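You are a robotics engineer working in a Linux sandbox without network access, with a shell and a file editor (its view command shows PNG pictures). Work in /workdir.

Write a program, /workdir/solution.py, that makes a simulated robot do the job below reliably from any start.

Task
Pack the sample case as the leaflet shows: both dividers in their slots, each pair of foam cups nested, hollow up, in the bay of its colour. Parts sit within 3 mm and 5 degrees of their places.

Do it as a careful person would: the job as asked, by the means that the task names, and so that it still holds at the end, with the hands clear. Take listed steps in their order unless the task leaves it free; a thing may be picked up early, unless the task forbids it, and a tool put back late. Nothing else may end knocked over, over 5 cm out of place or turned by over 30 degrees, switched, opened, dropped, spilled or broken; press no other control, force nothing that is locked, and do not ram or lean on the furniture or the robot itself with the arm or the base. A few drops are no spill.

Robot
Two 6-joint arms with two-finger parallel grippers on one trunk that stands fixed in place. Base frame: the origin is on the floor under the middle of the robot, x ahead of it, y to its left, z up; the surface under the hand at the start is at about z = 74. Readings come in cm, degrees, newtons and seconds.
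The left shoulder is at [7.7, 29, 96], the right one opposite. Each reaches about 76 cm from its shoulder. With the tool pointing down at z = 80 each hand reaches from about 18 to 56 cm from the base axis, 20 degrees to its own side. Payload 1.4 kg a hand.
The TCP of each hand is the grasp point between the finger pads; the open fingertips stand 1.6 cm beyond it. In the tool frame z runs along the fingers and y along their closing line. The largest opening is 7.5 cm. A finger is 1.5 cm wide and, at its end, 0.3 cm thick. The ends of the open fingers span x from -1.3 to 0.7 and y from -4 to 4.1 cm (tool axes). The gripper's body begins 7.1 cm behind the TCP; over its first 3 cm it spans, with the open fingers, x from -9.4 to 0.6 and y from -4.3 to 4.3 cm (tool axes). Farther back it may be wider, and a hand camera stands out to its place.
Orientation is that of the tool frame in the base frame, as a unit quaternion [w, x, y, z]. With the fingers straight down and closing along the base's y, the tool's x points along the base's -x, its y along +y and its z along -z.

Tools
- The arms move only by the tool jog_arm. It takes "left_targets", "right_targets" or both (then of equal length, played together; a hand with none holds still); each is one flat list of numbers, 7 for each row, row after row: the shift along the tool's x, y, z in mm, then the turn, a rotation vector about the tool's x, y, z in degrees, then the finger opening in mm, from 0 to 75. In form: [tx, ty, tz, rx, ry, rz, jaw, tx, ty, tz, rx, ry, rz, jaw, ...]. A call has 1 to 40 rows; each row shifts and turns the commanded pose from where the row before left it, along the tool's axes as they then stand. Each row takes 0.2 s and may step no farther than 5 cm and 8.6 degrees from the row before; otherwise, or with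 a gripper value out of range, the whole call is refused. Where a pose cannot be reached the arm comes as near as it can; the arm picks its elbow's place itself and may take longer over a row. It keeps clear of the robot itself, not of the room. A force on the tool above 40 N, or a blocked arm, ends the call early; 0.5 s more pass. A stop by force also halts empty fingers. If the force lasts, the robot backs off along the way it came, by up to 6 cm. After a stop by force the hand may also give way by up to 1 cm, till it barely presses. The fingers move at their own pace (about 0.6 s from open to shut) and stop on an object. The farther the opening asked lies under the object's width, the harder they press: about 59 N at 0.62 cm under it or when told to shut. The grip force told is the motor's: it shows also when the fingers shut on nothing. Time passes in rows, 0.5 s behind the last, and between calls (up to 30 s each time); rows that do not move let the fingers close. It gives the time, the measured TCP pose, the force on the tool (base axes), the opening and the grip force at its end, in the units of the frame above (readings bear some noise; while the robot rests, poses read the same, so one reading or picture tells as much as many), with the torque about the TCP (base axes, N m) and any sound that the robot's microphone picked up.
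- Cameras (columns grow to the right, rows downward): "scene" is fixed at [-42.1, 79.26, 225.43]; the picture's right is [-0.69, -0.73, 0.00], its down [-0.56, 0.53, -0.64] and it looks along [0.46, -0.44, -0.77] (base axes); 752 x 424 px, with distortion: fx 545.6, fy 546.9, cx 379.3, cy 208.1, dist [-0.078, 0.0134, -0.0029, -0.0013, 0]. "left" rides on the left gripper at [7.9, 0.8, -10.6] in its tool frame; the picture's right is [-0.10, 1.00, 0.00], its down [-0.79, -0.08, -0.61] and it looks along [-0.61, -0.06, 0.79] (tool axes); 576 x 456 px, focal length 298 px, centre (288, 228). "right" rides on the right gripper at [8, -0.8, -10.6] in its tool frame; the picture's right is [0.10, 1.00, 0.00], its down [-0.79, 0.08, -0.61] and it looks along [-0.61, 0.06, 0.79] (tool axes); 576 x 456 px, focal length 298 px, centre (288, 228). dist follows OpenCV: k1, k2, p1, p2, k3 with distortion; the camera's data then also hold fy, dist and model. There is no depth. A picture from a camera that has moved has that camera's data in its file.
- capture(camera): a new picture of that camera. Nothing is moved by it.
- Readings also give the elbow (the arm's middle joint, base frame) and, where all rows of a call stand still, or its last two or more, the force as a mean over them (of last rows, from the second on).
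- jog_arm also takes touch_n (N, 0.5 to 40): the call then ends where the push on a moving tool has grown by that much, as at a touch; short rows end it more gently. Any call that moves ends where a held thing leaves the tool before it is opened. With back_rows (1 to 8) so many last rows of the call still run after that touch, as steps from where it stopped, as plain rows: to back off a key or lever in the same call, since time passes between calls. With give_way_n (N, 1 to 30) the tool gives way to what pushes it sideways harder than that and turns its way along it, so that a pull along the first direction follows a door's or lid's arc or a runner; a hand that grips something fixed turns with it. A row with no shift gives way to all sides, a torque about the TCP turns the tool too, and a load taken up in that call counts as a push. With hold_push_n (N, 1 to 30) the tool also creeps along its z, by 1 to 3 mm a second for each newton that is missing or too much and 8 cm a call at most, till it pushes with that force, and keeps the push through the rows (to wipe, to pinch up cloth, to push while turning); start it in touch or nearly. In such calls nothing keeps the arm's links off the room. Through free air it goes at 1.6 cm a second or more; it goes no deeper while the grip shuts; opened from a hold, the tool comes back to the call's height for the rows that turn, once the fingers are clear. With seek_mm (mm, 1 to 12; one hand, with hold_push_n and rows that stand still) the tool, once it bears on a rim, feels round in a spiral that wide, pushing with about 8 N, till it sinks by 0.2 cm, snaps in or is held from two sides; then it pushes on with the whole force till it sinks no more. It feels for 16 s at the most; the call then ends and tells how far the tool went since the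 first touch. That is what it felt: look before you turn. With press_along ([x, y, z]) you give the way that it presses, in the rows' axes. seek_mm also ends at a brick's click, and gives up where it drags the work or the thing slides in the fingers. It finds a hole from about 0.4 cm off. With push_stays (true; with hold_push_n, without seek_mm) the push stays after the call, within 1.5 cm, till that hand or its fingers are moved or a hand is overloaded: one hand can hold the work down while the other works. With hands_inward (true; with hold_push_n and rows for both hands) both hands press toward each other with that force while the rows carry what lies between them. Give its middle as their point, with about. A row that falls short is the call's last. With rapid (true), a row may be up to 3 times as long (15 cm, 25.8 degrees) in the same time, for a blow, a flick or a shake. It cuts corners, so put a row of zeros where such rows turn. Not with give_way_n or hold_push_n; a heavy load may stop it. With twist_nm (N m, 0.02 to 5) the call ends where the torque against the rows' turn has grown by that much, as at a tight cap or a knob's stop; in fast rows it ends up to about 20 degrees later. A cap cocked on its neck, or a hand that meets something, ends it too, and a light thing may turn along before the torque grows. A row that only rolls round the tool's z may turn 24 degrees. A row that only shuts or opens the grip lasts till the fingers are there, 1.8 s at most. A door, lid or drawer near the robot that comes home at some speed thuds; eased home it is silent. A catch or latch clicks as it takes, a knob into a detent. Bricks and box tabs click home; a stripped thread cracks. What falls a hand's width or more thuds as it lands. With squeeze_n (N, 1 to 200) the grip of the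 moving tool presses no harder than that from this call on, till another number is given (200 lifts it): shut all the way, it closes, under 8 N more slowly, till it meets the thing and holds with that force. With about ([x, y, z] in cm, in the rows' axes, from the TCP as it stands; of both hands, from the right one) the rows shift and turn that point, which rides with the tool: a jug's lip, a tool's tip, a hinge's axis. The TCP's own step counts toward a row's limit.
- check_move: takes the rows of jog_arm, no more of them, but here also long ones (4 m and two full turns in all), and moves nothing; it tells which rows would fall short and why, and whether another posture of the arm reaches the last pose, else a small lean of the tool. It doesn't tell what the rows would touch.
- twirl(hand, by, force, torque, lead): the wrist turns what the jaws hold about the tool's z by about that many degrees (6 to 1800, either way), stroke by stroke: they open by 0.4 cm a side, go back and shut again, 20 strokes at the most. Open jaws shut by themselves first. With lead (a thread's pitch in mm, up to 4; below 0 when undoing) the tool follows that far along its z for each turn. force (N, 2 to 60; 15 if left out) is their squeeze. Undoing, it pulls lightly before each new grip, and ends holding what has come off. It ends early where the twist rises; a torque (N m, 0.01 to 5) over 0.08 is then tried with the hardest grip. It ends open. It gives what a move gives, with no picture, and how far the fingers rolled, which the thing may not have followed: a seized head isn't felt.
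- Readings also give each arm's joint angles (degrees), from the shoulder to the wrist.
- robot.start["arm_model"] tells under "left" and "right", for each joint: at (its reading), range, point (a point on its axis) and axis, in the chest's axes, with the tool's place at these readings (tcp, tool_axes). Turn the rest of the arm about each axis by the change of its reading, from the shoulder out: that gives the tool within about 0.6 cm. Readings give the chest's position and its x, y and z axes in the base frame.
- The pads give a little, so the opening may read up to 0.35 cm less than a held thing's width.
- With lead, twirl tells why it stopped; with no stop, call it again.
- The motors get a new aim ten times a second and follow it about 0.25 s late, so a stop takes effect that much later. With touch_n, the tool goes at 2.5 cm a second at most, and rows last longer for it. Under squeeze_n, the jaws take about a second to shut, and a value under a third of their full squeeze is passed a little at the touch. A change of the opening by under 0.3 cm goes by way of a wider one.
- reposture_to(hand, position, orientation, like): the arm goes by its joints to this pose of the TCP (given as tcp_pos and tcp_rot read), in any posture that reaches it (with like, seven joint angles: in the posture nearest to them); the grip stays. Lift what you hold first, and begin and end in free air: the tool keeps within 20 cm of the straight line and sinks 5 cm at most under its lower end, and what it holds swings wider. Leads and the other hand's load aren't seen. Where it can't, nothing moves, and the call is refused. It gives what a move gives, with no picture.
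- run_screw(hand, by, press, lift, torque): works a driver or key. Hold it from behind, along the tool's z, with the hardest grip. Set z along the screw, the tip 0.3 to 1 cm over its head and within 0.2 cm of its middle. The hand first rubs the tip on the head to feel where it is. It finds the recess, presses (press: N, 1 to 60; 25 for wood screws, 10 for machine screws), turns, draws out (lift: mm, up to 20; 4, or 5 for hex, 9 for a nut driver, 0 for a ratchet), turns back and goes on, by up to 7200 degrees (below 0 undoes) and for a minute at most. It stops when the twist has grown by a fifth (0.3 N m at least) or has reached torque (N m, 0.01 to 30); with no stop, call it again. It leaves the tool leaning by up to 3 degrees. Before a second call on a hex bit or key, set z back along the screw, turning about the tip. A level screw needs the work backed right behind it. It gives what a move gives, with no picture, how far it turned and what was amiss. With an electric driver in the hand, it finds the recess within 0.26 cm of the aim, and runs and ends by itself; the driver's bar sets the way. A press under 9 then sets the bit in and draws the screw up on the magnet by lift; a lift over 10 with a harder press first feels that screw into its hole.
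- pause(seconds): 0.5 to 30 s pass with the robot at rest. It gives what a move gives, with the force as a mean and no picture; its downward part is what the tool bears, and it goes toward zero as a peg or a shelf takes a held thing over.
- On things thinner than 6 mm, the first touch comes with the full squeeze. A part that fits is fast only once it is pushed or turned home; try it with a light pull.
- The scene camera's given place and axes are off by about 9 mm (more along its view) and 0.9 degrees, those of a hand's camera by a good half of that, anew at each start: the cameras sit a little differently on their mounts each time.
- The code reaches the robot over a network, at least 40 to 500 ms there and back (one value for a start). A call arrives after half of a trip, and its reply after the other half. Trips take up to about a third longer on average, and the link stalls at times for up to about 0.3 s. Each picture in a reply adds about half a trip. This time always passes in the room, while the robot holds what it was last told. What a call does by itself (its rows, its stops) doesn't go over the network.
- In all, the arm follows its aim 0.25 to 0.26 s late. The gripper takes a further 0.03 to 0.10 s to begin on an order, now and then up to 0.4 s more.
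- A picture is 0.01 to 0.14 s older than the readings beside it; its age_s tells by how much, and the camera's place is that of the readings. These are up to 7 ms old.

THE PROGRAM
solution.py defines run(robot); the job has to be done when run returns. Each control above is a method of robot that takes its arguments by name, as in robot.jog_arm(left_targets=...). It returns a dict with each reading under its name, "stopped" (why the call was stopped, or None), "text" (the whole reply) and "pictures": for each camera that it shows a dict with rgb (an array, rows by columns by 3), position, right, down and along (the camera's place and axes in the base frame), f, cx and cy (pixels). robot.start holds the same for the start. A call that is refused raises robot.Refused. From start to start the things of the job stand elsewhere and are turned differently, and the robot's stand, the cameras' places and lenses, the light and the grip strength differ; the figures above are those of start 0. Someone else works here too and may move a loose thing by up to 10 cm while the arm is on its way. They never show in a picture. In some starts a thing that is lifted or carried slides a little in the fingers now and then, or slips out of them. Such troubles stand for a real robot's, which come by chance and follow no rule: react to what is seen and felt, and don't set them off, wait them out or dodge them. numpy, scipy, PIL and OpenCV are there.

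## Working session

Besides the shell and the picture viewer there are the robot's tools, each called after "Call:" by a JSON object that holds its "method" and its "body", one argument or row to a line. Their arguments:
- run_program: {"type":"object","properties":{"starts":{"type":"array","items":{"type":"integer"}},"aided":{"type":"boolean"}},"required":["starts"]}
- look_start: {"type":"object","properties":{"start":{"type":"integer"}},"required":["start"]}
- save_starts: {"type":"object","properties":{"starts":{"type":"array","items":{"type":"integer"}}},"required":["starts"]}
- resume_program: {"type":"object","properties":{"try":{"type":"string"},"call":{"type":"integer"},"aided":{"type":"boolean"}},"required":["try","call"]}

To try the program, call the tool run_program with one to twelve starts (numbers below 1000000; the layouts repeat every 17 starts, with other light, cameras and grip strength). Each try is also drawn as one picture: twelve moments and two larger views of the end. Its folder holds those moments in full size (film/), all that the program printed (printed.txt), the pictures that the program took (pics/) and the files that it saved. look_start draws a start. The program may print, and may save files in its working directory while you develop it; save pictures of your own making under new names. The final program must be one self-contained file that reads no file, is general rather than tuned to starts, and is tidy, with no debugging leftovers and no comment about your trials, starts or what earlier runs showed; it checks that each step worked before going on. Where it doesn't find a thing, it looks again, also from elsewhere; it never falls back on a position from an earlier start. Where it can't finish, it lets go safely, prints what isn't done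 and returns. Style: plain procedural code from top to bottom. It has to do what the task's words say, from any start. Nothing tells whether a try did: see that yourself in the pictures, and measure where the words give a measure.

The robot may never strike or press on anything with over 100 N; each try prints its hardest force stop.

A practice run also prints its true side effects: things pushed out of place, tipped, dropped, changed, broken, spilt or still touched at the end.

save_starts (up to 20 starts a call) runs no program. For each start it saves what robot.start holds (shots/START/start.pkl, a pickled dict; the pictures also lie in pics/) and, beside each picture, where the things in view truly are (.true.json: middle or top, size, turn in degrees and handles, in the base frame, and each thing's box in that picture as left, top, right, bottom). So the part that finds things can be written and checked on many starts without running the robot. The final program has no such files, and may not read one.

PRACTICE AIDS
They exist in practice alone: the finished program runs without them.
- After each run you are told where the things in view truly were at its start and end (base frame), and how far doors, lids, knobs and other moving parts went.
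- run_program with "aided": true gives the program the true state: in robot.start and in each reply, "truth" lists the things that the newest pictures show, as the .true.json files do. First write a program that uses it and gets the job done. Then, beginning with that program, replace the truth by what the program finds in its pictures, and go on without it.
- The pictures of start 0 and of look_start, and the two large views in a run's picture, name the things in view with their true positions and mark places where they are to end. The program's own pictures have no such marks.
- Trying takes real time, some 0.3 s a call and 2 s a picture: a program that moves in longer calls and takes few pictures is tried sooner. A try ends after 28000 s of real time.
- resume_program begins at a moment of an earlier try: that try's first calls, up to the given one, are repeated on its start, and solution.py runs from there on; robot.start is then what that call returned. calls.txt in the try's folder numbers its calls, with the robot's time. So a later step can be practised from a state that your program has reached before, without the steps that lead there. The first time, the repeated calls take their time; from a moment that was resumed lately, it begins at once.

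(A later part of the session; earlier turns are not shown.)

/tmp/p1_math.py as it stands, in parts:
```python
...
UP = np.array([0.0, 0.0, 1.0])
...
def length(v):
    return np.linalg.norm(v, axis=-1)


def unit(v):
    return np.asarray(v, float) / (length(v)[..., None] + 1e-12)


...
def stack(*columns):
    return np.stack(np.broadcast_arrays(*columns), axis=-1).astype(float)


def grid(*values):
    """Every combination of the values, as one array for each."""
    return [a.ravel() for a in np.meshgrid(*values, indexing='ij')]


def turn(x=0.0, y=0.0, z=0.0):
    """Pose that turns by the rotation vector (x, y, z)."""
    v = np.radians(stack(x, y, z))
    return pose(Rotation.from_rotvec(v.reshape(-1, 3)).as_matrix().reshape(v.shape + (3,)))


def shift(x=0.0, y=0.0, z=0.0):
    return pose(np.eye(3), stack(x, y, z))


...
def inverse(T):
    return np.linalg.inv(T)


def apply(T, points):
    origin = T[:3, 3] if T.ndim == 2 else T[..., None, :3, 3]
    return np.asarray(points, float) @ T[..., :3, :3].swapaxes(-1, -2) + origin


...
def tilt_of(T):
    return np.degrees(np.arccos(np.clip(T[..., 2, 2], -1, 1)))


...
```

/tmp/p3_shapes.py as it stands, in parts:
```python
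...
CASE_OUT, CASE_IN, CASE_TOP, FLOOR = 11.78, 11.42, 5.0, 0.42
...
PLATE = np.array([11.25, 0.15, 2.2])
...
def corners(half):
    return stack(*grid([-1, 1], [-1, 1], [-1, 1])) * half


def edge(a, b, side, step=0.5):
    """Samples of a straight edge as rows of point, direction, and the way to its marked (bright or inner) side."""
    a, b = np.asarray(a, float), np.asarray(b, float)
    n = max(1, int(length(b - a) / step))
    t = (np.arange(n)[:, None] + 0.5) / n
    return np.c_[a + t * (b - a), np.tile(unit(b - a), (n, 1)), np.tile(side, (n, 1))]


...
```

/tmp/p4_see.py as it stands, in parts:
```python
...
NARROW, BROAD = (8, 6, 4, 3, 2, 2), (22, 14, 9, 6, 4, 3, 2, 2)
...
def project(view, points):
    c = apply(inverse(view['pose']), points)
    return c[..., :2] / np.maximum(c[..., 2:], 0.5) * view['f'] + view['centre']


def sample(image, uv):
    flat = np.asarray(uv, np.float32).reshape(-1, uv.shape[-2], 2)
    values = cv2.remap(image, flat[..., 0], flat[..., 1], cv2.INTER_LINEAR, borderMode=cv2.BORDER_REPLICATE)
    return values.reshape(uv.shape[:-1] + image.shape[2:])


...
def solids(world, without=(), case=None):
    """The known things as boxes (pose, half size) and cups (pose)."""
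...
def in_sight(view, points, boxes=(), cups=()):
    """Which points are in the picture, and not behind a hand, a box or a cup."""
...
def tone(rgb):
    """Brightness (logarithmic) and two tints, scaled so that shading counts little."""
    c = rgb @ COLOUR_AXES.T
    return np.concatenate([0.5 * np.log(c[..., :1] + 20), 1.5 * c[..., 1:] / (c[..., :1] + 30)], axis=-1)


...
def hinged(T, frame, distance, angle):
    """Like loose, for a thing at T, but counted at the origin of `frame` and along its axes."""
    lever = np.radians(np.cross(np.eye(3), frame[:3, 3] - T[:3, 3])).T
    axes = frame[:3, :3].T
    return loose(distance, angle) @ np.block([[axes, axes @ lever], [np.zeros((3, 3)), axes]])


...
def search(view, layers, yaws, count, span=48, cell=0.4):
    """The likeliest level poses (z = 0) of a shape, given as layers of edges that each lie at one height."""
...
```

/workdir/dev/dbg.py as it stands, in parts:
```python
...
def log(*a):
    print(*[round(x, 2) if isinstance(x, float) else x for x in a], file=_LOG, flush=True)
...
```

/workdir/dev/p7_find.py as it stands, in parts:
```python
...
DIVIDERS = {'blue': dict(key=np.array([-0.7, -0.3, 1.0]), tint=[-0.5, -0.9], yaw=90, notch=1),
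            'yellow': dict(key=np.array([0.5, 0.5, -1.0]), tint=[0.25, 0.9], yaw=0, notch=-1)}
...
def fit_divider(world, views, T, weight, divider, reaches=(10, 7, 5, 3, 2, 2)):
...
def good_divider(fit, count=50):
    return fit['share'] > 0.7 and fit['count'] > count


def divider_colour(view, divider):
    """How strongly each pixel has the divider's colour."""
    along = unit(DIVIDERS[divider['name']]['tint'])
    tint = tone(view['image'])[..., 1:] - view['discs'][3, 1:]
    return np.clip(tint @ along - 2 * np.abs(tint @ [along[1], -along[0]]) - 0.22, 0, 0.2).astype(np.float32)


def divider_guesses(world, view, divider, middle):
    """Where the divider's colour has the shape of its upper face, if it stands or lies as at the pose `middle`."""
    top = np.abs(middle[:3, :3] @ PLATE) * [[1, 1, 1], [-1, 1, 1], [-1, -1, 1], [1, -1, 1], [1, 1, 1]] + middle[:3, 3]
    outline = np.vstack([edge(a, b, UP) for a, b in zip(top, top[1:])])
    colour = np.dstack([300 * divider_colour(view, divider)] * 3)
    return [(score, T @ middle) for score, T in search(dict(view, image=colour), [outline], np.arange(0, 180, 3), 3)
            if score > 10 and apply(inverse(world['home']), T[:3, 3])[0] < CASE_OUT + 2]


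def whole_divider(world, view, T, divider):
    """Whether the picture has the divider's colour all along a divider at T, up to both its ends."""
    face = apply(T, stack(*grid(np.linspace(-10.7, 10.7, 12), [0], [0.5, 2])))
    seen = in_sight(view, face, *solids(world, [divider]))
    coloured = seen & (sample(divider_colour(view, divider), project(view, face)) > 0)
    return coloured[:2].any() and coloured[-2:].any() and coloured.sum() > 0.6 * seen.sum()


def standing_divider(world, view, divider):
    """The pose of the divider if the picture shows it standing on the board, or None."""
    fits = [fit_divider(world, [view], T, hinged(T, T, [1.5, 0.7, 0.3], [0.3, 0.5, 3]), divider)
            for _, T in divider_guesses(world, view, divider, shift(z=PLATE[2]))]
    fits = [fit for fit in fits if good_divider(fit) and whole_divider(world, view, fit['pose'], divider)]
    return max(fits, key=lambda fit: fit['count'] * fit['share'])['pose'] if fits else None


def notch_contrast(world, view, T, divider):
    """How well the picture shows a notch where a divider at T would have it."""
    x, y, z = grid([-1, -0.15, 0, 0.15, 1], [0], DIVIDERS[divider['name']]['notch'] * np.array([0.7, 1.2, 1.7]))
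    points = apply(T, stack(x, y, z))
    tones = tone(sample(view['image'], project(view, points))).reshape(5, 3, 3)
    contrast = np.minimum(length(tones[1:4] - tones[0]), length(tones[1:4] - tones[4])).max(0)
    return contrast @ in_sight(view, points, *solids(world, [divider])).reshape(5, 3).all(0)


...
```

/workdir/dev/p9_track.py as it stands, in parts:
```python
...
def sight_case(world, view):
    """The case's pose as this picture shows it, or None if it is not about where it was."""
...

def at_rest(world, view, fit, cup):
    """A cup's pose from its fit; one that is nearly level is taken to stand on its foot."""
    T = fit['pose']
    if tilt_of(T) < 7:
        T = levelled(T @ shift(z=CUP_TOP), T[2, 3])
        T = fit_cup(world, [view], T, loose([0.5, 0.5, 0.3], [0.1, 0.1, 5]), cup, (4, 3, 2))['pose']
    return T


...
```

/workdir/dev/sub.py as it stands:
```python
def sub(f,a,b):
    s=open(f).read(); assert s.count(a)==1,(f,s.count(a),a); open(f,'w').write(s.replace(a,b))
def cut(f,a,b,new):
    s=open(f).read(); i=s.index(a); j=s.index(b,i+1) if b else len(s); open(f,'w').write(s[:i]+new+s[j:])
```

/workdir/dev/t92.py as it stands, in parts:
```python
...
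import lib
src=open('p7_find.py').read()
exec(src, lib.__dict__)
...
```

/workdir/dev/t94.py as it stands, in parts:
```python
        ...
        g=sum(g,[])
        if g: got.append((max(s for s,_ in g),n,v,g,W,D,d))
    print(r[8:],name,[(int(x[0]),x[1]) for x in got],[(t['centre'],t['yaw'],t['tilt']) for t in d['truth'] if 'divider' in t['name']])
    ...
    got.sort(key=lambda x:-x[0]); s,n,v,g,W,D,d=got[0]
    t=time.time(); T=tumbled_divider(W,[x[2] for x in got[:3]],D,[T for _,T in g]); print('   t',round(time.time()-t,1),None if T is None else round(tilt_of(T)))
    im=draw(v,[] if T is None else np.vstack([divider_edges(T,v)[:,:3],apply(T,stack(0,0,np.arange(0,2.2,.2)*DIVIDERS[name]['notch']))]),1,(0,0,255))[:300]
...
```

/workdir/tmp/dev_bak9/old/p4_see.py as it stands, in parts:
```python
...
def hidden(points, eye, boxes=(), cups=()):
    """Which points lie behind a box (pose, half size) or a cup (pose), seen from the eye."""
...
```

View /workdir/tmp/m.png

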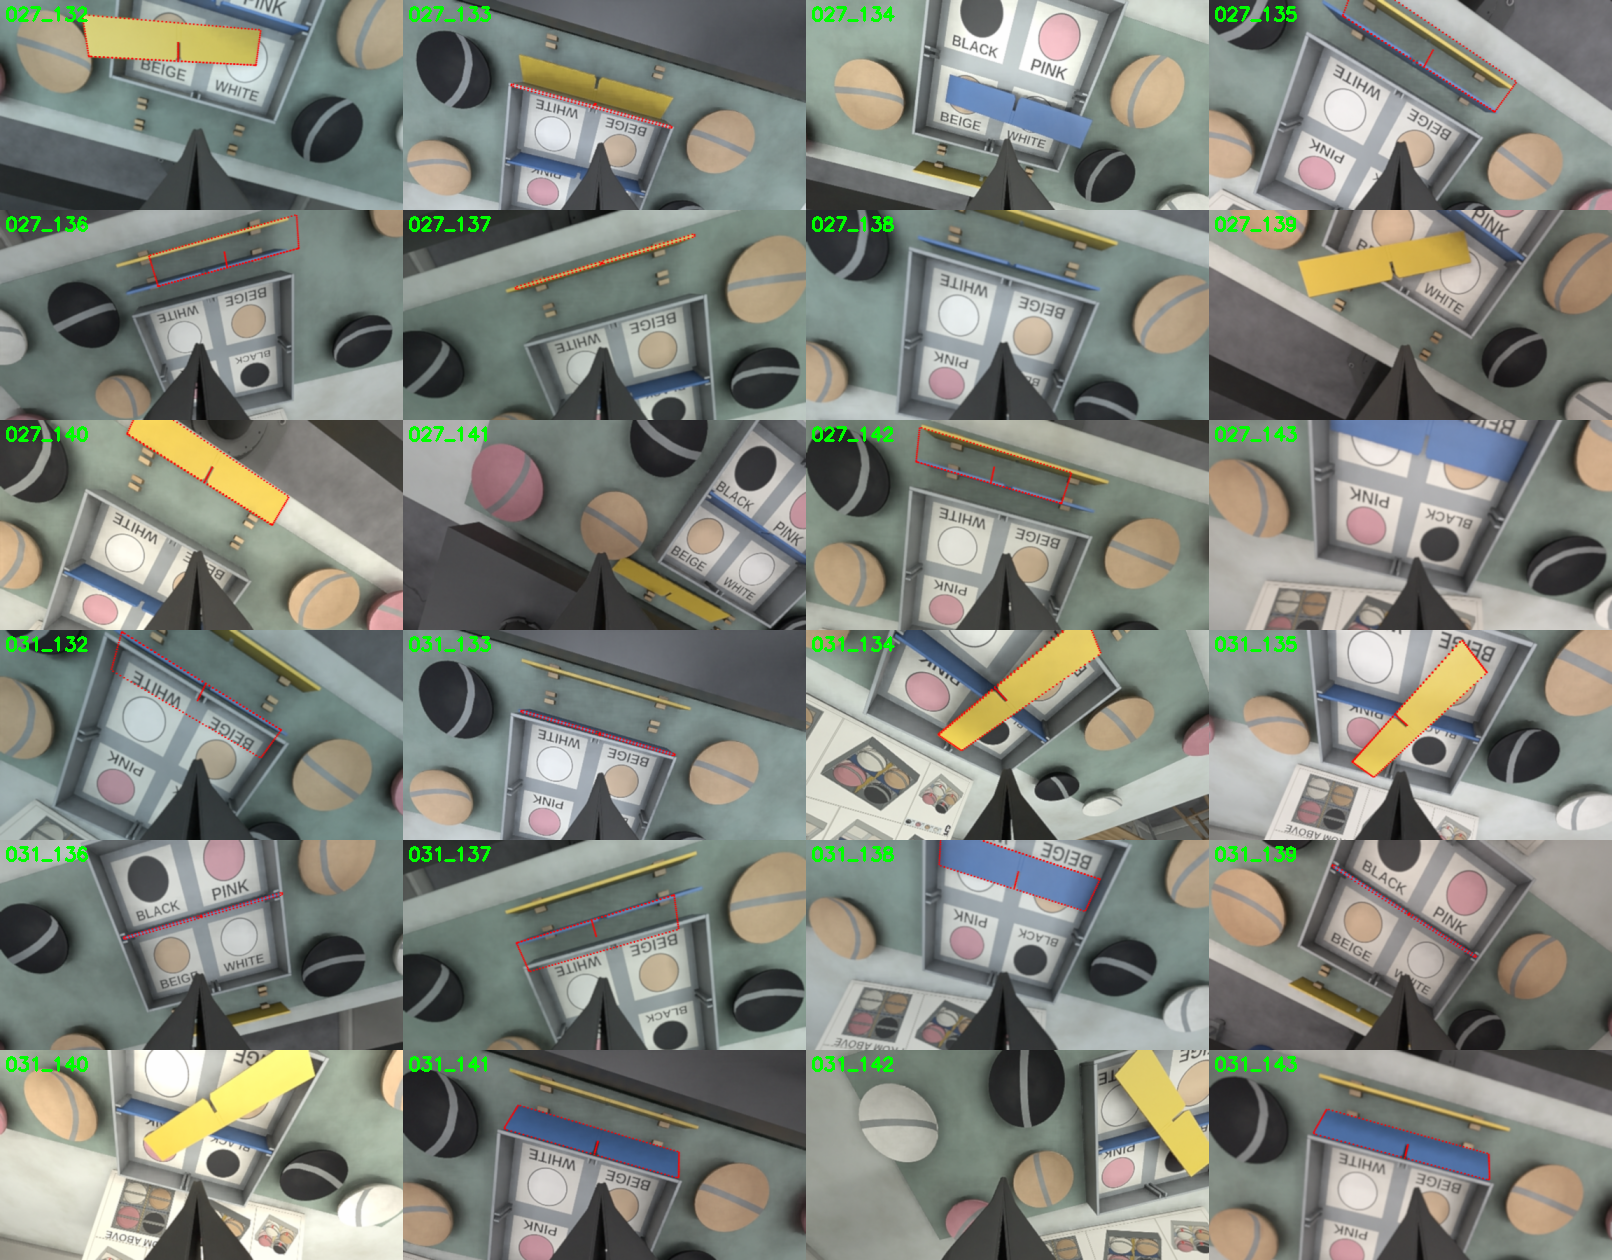

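```bash
cd /workdir/dev; cat > /tmp/ed.py <<'E'
from sub import *
cut('p7_find.py', 'def divider_colour(', None, '''def divider_colour(view, divider):
    """How strongly each pixel has the divider's colour."""
    along = unit(DIVIDERS[divider['name']]['tint'])
    tint = tone(view['image'])[..., 1:] - view['discs'][3, 1:]
    return np.clip(tint @ along - 2 * np.abs(tint @ [along[1], -along[0]]) - 0.22, 0, 0.2).astype(np.float32)


def divider_guesses(world, view, divider, middle):
    """Where the divider's colour has the shape of its upper face, if it stands or lies as at the pose `middle`."""
    top = np.abs(middle[:3, :3] @ PLATE) * [[1, 1, 1], [-1, 1, 1], [-1, -1, 1], [1, -1, 1], [1, 1, 1]] + middle[:3, 3]
    outline = np.vstack([edge(a, b, UP) for a, b in zip(top, top[1:])])
    colour = np.dstack([300 * divider_colour(view, divider)] * 3)
    return [T @ middle for score, T in search(dict(view, image=colour), [outline], np.arange(0, 180, 3), 3)
            if score > 10 and apply(inverse(world['home']), T[:3, 3])[0] < CASE_OUT + 2]


def face_colour(world, view, T, divider, heights):
    """At twelve places along a divider at T and at the given heights on it: 1 where the picture has its colour, -1
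    where it has another, and 0 where the place is hidden."""
    face = apply(T, stack(*grid(np.linspace(-10.7, 10.7, 12), [0], heights)))
    coloured = divider_colour(dict(view, image=sample(view['image'], project(view, face))), divider) > 0
    return (np.where(coloured, 1, -1) * in_sight(view, face, *solids(world, [divider]))).reshape(12, -1)


def standing_divider(world, view, divider):
    """The pose of the divider if the picture shows it standing on the board with both its ends, or None."""
    fits = []
    for T in divider_guesses(world, view, divider, shift(z=PLATE[2])):
        fit = fit_divider(world, [view], T, hinged(T, T, [1.5, 0.7, 0.3], [0.3, 0.5, 3]), divider)
        face = face_colour(world, view, fit['pose'], divider, [0.5, 2])
        if good_divider(fit) and face[[0, -1]].max(1).min() > 0 and face.sum() > 0.2 * np.abs(face).sum():
            fits.append(fit)
    return max(fits, key=lambda fit: fit['count'] * fit['share'])['pose'] if fits else None


def notch_contrast(world, view, T, divider):
    """How well the picture shows a notch where a divider at T would have it."""
    x, y, z = grid([-1, -0.15, 0, 0.15, 1], [0], DIVIDERS[divider['name']]['notch'] * np.array([0.7, 1.2, 1.7]))
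    points = apply(T, stack(x, y, z))
    tones = tone(sample(view['image'], project(view, points))).reshape(5, 3, 3)
    contrast = np.minimum(length(tones[1:4] - tones[0]), length(tones[1:4] - tones[4])).max(0)
    return contrast @ in_sight(view, points, *solids(world, [divider])).reshape(5, 3).all(0)


def tumbled_divider(world, views, divider, guesses):
    """The pose of a divider that may lean any way, by pictures from several sides and rough guesses; or None."""
    fits = []
    for T, roll in itertools.product(guesses, (0, 45, 90, 135)):
        fit = fit_divider(world, views, T @ turn(x=roll), hinged(T, T, 2, [15, 6, 6]), divider, BROAD)
        faces = np.array([face_colour(world, view, fit['pose'], divider, [-1.9, -0.6, 0.6, 1.9]) for view in views])
        areas = [cv2.contourArea(cv2.convexHull(project(view, apply(fit['pose'], corners(PLATE))).astype(np.float32)))
                 for view in views]
        fits.append(dict(fit, covers=faces.mean((1, 2)) @ areas, shows=np.abs(faces).mean((1, 2)) @ areas))
    fit = max(fits, key=lambda fit: fit['covers'] * fit['count'] ** 0.5)
    log('   tumbled', fit['pose'][:3, 3], tilt_of(fit['pose']), fit['count'], fit['share'], int(fit['covers']), int(fit['shows']))
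    either = fit['pose'], fit['pose'] @ turn(x=180)
    contrasts = [sum(notch_contrast(world, view, T, divider) for view in views) + 0.2 * T[2, 2] for T in either]
    log('   notch', np.array(contrasts))
    return either[np.argmax(contrasts)] if fit['share'] > 0.5 and fit['covers'] > 0.7 * fit['shows'] > 2000 else None
''')
sub('p9_track.py', '''def at_rest(''', '''def tied_to_case(world, view):
    """The view with its pose corrected so that it shows the case where that is taken to be, or None."""
    seen = None if view is None else sight_case(world, view)
    return None if seen is None else dict(view, pose=world['case']['pose'] @ inverse(seen) @ view['pose'])


def at_rest(''')
E
PYTHONPATH=. python3 /tmp/ed.py
python3 - <<'E'
s=open('t94.py').read()
s=s.replace("        if g: got.append((max(s for s,_ in g),n,v,g,W,D,d))","        if g: got.append(((divider_colour(v,D)>0).sum(),n,v,g,W,D,d))")
s=s.replace("[x[2] for x in got[:3]],D,[T for _,T in g])","[tied_to_case(W,x[2]) or x[2] for x in got[:3]],D,g)")
open('t94.py','w').write(s)
E
time python3 t94.py | grep -v "   case"
```

```text
027_start132 yellow [(16237, 42), (14097, 43)] [([46.0, 5.6, 77.4], -90.0, 0), ([40.7, 9.4, 78.1], -77.0, 87)]
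   tumbled [39.96  9.51  3.39] 87.87 312 0.9 29114 29114
   notch [3.13 0.06]
   t 1.4 88
027_start133 yellow [(9259, 49), (9028, 50)] [([36.0, 5.6, 77.4], -90.0, 0), ([22.3, 5.1, 76.2], -90.0, 125)]
   tumbled [22.55  5.08  1.47] 124.68 190 0.55 16181 16181
   notch [5.18 0.23]
   t 0.8 125
027_start134 blue [(17228, 23), (14668, 24), (8913, 25)] [([36.5, 3.3, 77.9], -90.0, 90), ([22.7, 5.5, 77.0], -90.0, 0)]
   tumbled [35.61  3.1   3.08] 89.14 426 0.89 40029 40029
   notch [5.83 0.15]
   t 0.9 89
027_start135 blue [(3057, 25)] [([31.1, 0.4, 77.8], -90.0, 7), ([27.7, 0.5, 77.0], -90.0, 0)]
   tumbled [30.66  1.25  2.02] 170.59 79 0.62 1630 3913
   notch [-0.11  0.3 ]
   t 0.4 None
027_start136 blue [(1579, 24)] [([31.2, -4.7, 77.0], -90.0, 0), ([27.7, -4.5, 77.0], -90.0, 0)]
   tumbled [28.7  -2.53  0.7 ] 177.25 44 0.47 -1080 1080
   notch [-0.12  0.27]
   t 0.5 None
027_start137 yellow [(1763, 45), (2302, 46)] [([41.1, -9.5, 77.4], -90.0, 0), ([22.7, -9.6, 77.0], -90.0, 0)]
   tumbled [23.17 -9.35  2.21] 4.64 187 0.99 1157 5429
   notch [ 0.51 -0.1 ]
   t 0.6 None
027_start138 blue [(1894, 25)] [([27.9, 10.6, 77.0], -89.0, 0), ([22.7, 10.5, 77.0], -90.0, 0)]
   tumbled [27.16 10.66  2.27] 5.24 72 0.56 0 3247
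   notch [ 0.77 -0.12]
   t 0.4 None
027_start139 yellow [(8617, 40), (12291, 41)] [([51.1, 10.5, 77.4], -90.0, 0), ([42.1, 13.9, 78.9], -47.0, 106)]
   tumbled [42.1  14.02  4.11] 106.11 197 0.75 24516 24516
   notch [1.78 0.12]
   t 0.9 106
027_start140 yellow [(11914, 41)] [([46.1, 5.6, 77.4], -90.0, 0), ([24.5, 5.4, 74.6], -90.0, 102)]
   tumbled [25.3   5.07 -0.13] 76.94 141 0.93 11735 11735
   notch [0.1  2.26]
   t 0.3 103
027_start141 yellow [(12342, 46), (11313, 47), (3186, 48), (4422, 49)] [([36.0, 5.5, 77.4], -90.0, 0), ([20.4, 10.7, 76.4], -89.0, 52)]
   tumbled [21.93 10.76  1.72] 52.35 314 0.62 24675 24675
   notch [ 6.84 -0.03]
   t 1.3 52
027_start142 blue [(1570, 26)] [([26.2, 0.2, 77.0], -90.0, 0), ([22.7, 0.5, 77.0], -90.0, 0)]
   tumbled [21.6  -1.32  0.92] 177.71 20 0.26 -724 724
   notch [-0.2  0.2]
   t 0.4 None
027_start143 blue [(13148, 24)] [([34.7, 5.6, 75.3], -91.0, 90), ([22.7, 5.5, 77.0], -90.0, 0)]
   tumbled [34.42  5.97  0.65] 81.8 103 0.94 12987 12987
   notch [1.5 0. ]
   t 0.4 82
031_start132 blue [(1934, 25)] [([33.5, 5.4, 77.0], -90.0, 0), ([27.7, 5.5, 77.0], -90.0, 0)]
   tumbled [33.01  6.01  1.22] 6.92 90 0.98 0 3313
   notch [ 0.54 -0.17]
   t 0.5 None
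031_start133 blue [(1877, 25), (1978, 26)] [([23.9, 5.7, 77.0], -91.0, 0), ([17.7, 5.5, 77.0], -90.0, 0)]
   tumbled [24.65  5.63  2.24] 12.47 165 0.81 248 3235
   notch [ 1.78 -0.2 ]
   t 0.9 None
031_start134 yellow [(12767, 40), (13009, 41), (11906, 42)] [([41.1, 5.5, 77.4], -90.0, 0), ([39.5, 7.2, 79.8], -11.0, 90)]
   tumbled [38.77  6.98  5.03] 89.7 357 0.8 36820 36820
   notch [0.17 8.21]
   t 0.8 90
031_start135 yellow [(11407, 43), (13754, 44), (11355, 45), (11412, 46), (11321, 47), (11304, 48)] [([45.9, 0.6, 77.4], -90.0, 0), ([46.7, 1.5, 79.8], -28.0, 90)]
   tumbled [46.21  1.74  5.03] 89.91 489 0.88 34664 34664
   notch [6.8  0.11]
   t 0.5 90
031_start136 blue [(4555, 26), (1471, 27), (1467, 28), (1365, 30), (3125, 31)] [([46.0, -4.6, 77.4], -90.0, 0), ([27.7, -4.5, 77.0], -90.0, 0)]
   tumbled [46.55 -4.62  2.71] 0.4 176 0.89 5305 5305
   notch [0.98 0.06]
   t 0.9 0
031_start137 blue [(1787, 23)] [([26.3, -9.8, 77.8], -90.0, 5), ([22.7, -9.5, 77.0], -90.0, 0)]
   tumbled [ 26.84 -10.3    0.73] 176.19 91 0.97 1299 1418
   notch [0.21 0.69]
   t 0.4 None
031_start138 blue [(11251, 25), (11293, 26), (11191, 27), (11239, 28), (11288, 29), (11136, 30)] [([35.3, 10.6, 75.3], -91.0, 90), ([22.7, 10.5, 77.0], -90.0, 0)]
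   tumbled [34.29 10.6   0.61] 89.63 400 0.88 33815 33815
   notch [4.62 0.21]
   t 1.1 90
031_start139 blue [(4870, 28), (2483, 29), (2486, 30)] [([51.0, 10.4, 77.4], -90.0, 0), ([32.7, 10.5, 77.0], -90.0, 0)]
   tumbled [51.01 11.69  2.64] 0.19 260 0.88 6073 6073
   notch [ 0.43 -0.01]
   t 1.3 0
031_start140 yellow [(13525, 43), (11784, 44), (14753, 45), (12454, 46), (13508, 47), (13486, 48)] [([46.0, 5.5, 77.4], -90.0, 1), ([42.6, 7.4, 79.8], -43.0, 91)]
   tumbled [43.34  7.01  5.13] 88.69 369 0.88 40586 40586
   notch [0.21 5.79]
   t 1.4 91
031_start141 blue [(9892, 25), (9901, 26)] [([22.6, 5.5, 77.7], -90.0, 43)]
   tumbled [24.01  5.59  2.85] 139.88 228 0.89 18682 18682
   notch [-0.06  4.31]
   t 0.8 40
031_start142 yellow [(9586, 42), (10789, 43), (10312, 44), (6042, 45), (10990, 46), (3184, 47)] [([41.1, 0.5, 77.4], -90.0, 0), ([39.1, -0.3, 79.8], -143.0, 91)]
   tumbled [38.07 -0.47  5.04] 90.26 290 0.81 29906 29906
   notch [5.71 0.22]
   t 1.6 90
031_start143 blue [(2479, 23), (10003, 24), (10060, 25), (2523, 27), (2765, 28)] [([27.6, 5.4, 77.7], -90.0, 43), ([22.7, 5.5, 77.0], -90.0, 0)]
   tumbled [27.24  5.74  2.79] 39.94 242 0.83 21744 21744
   notch [ 3.64 -0.06]
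   t 1.2 40
real	2m28.480s
user	2m25.954s
sys	0m2.643s
```

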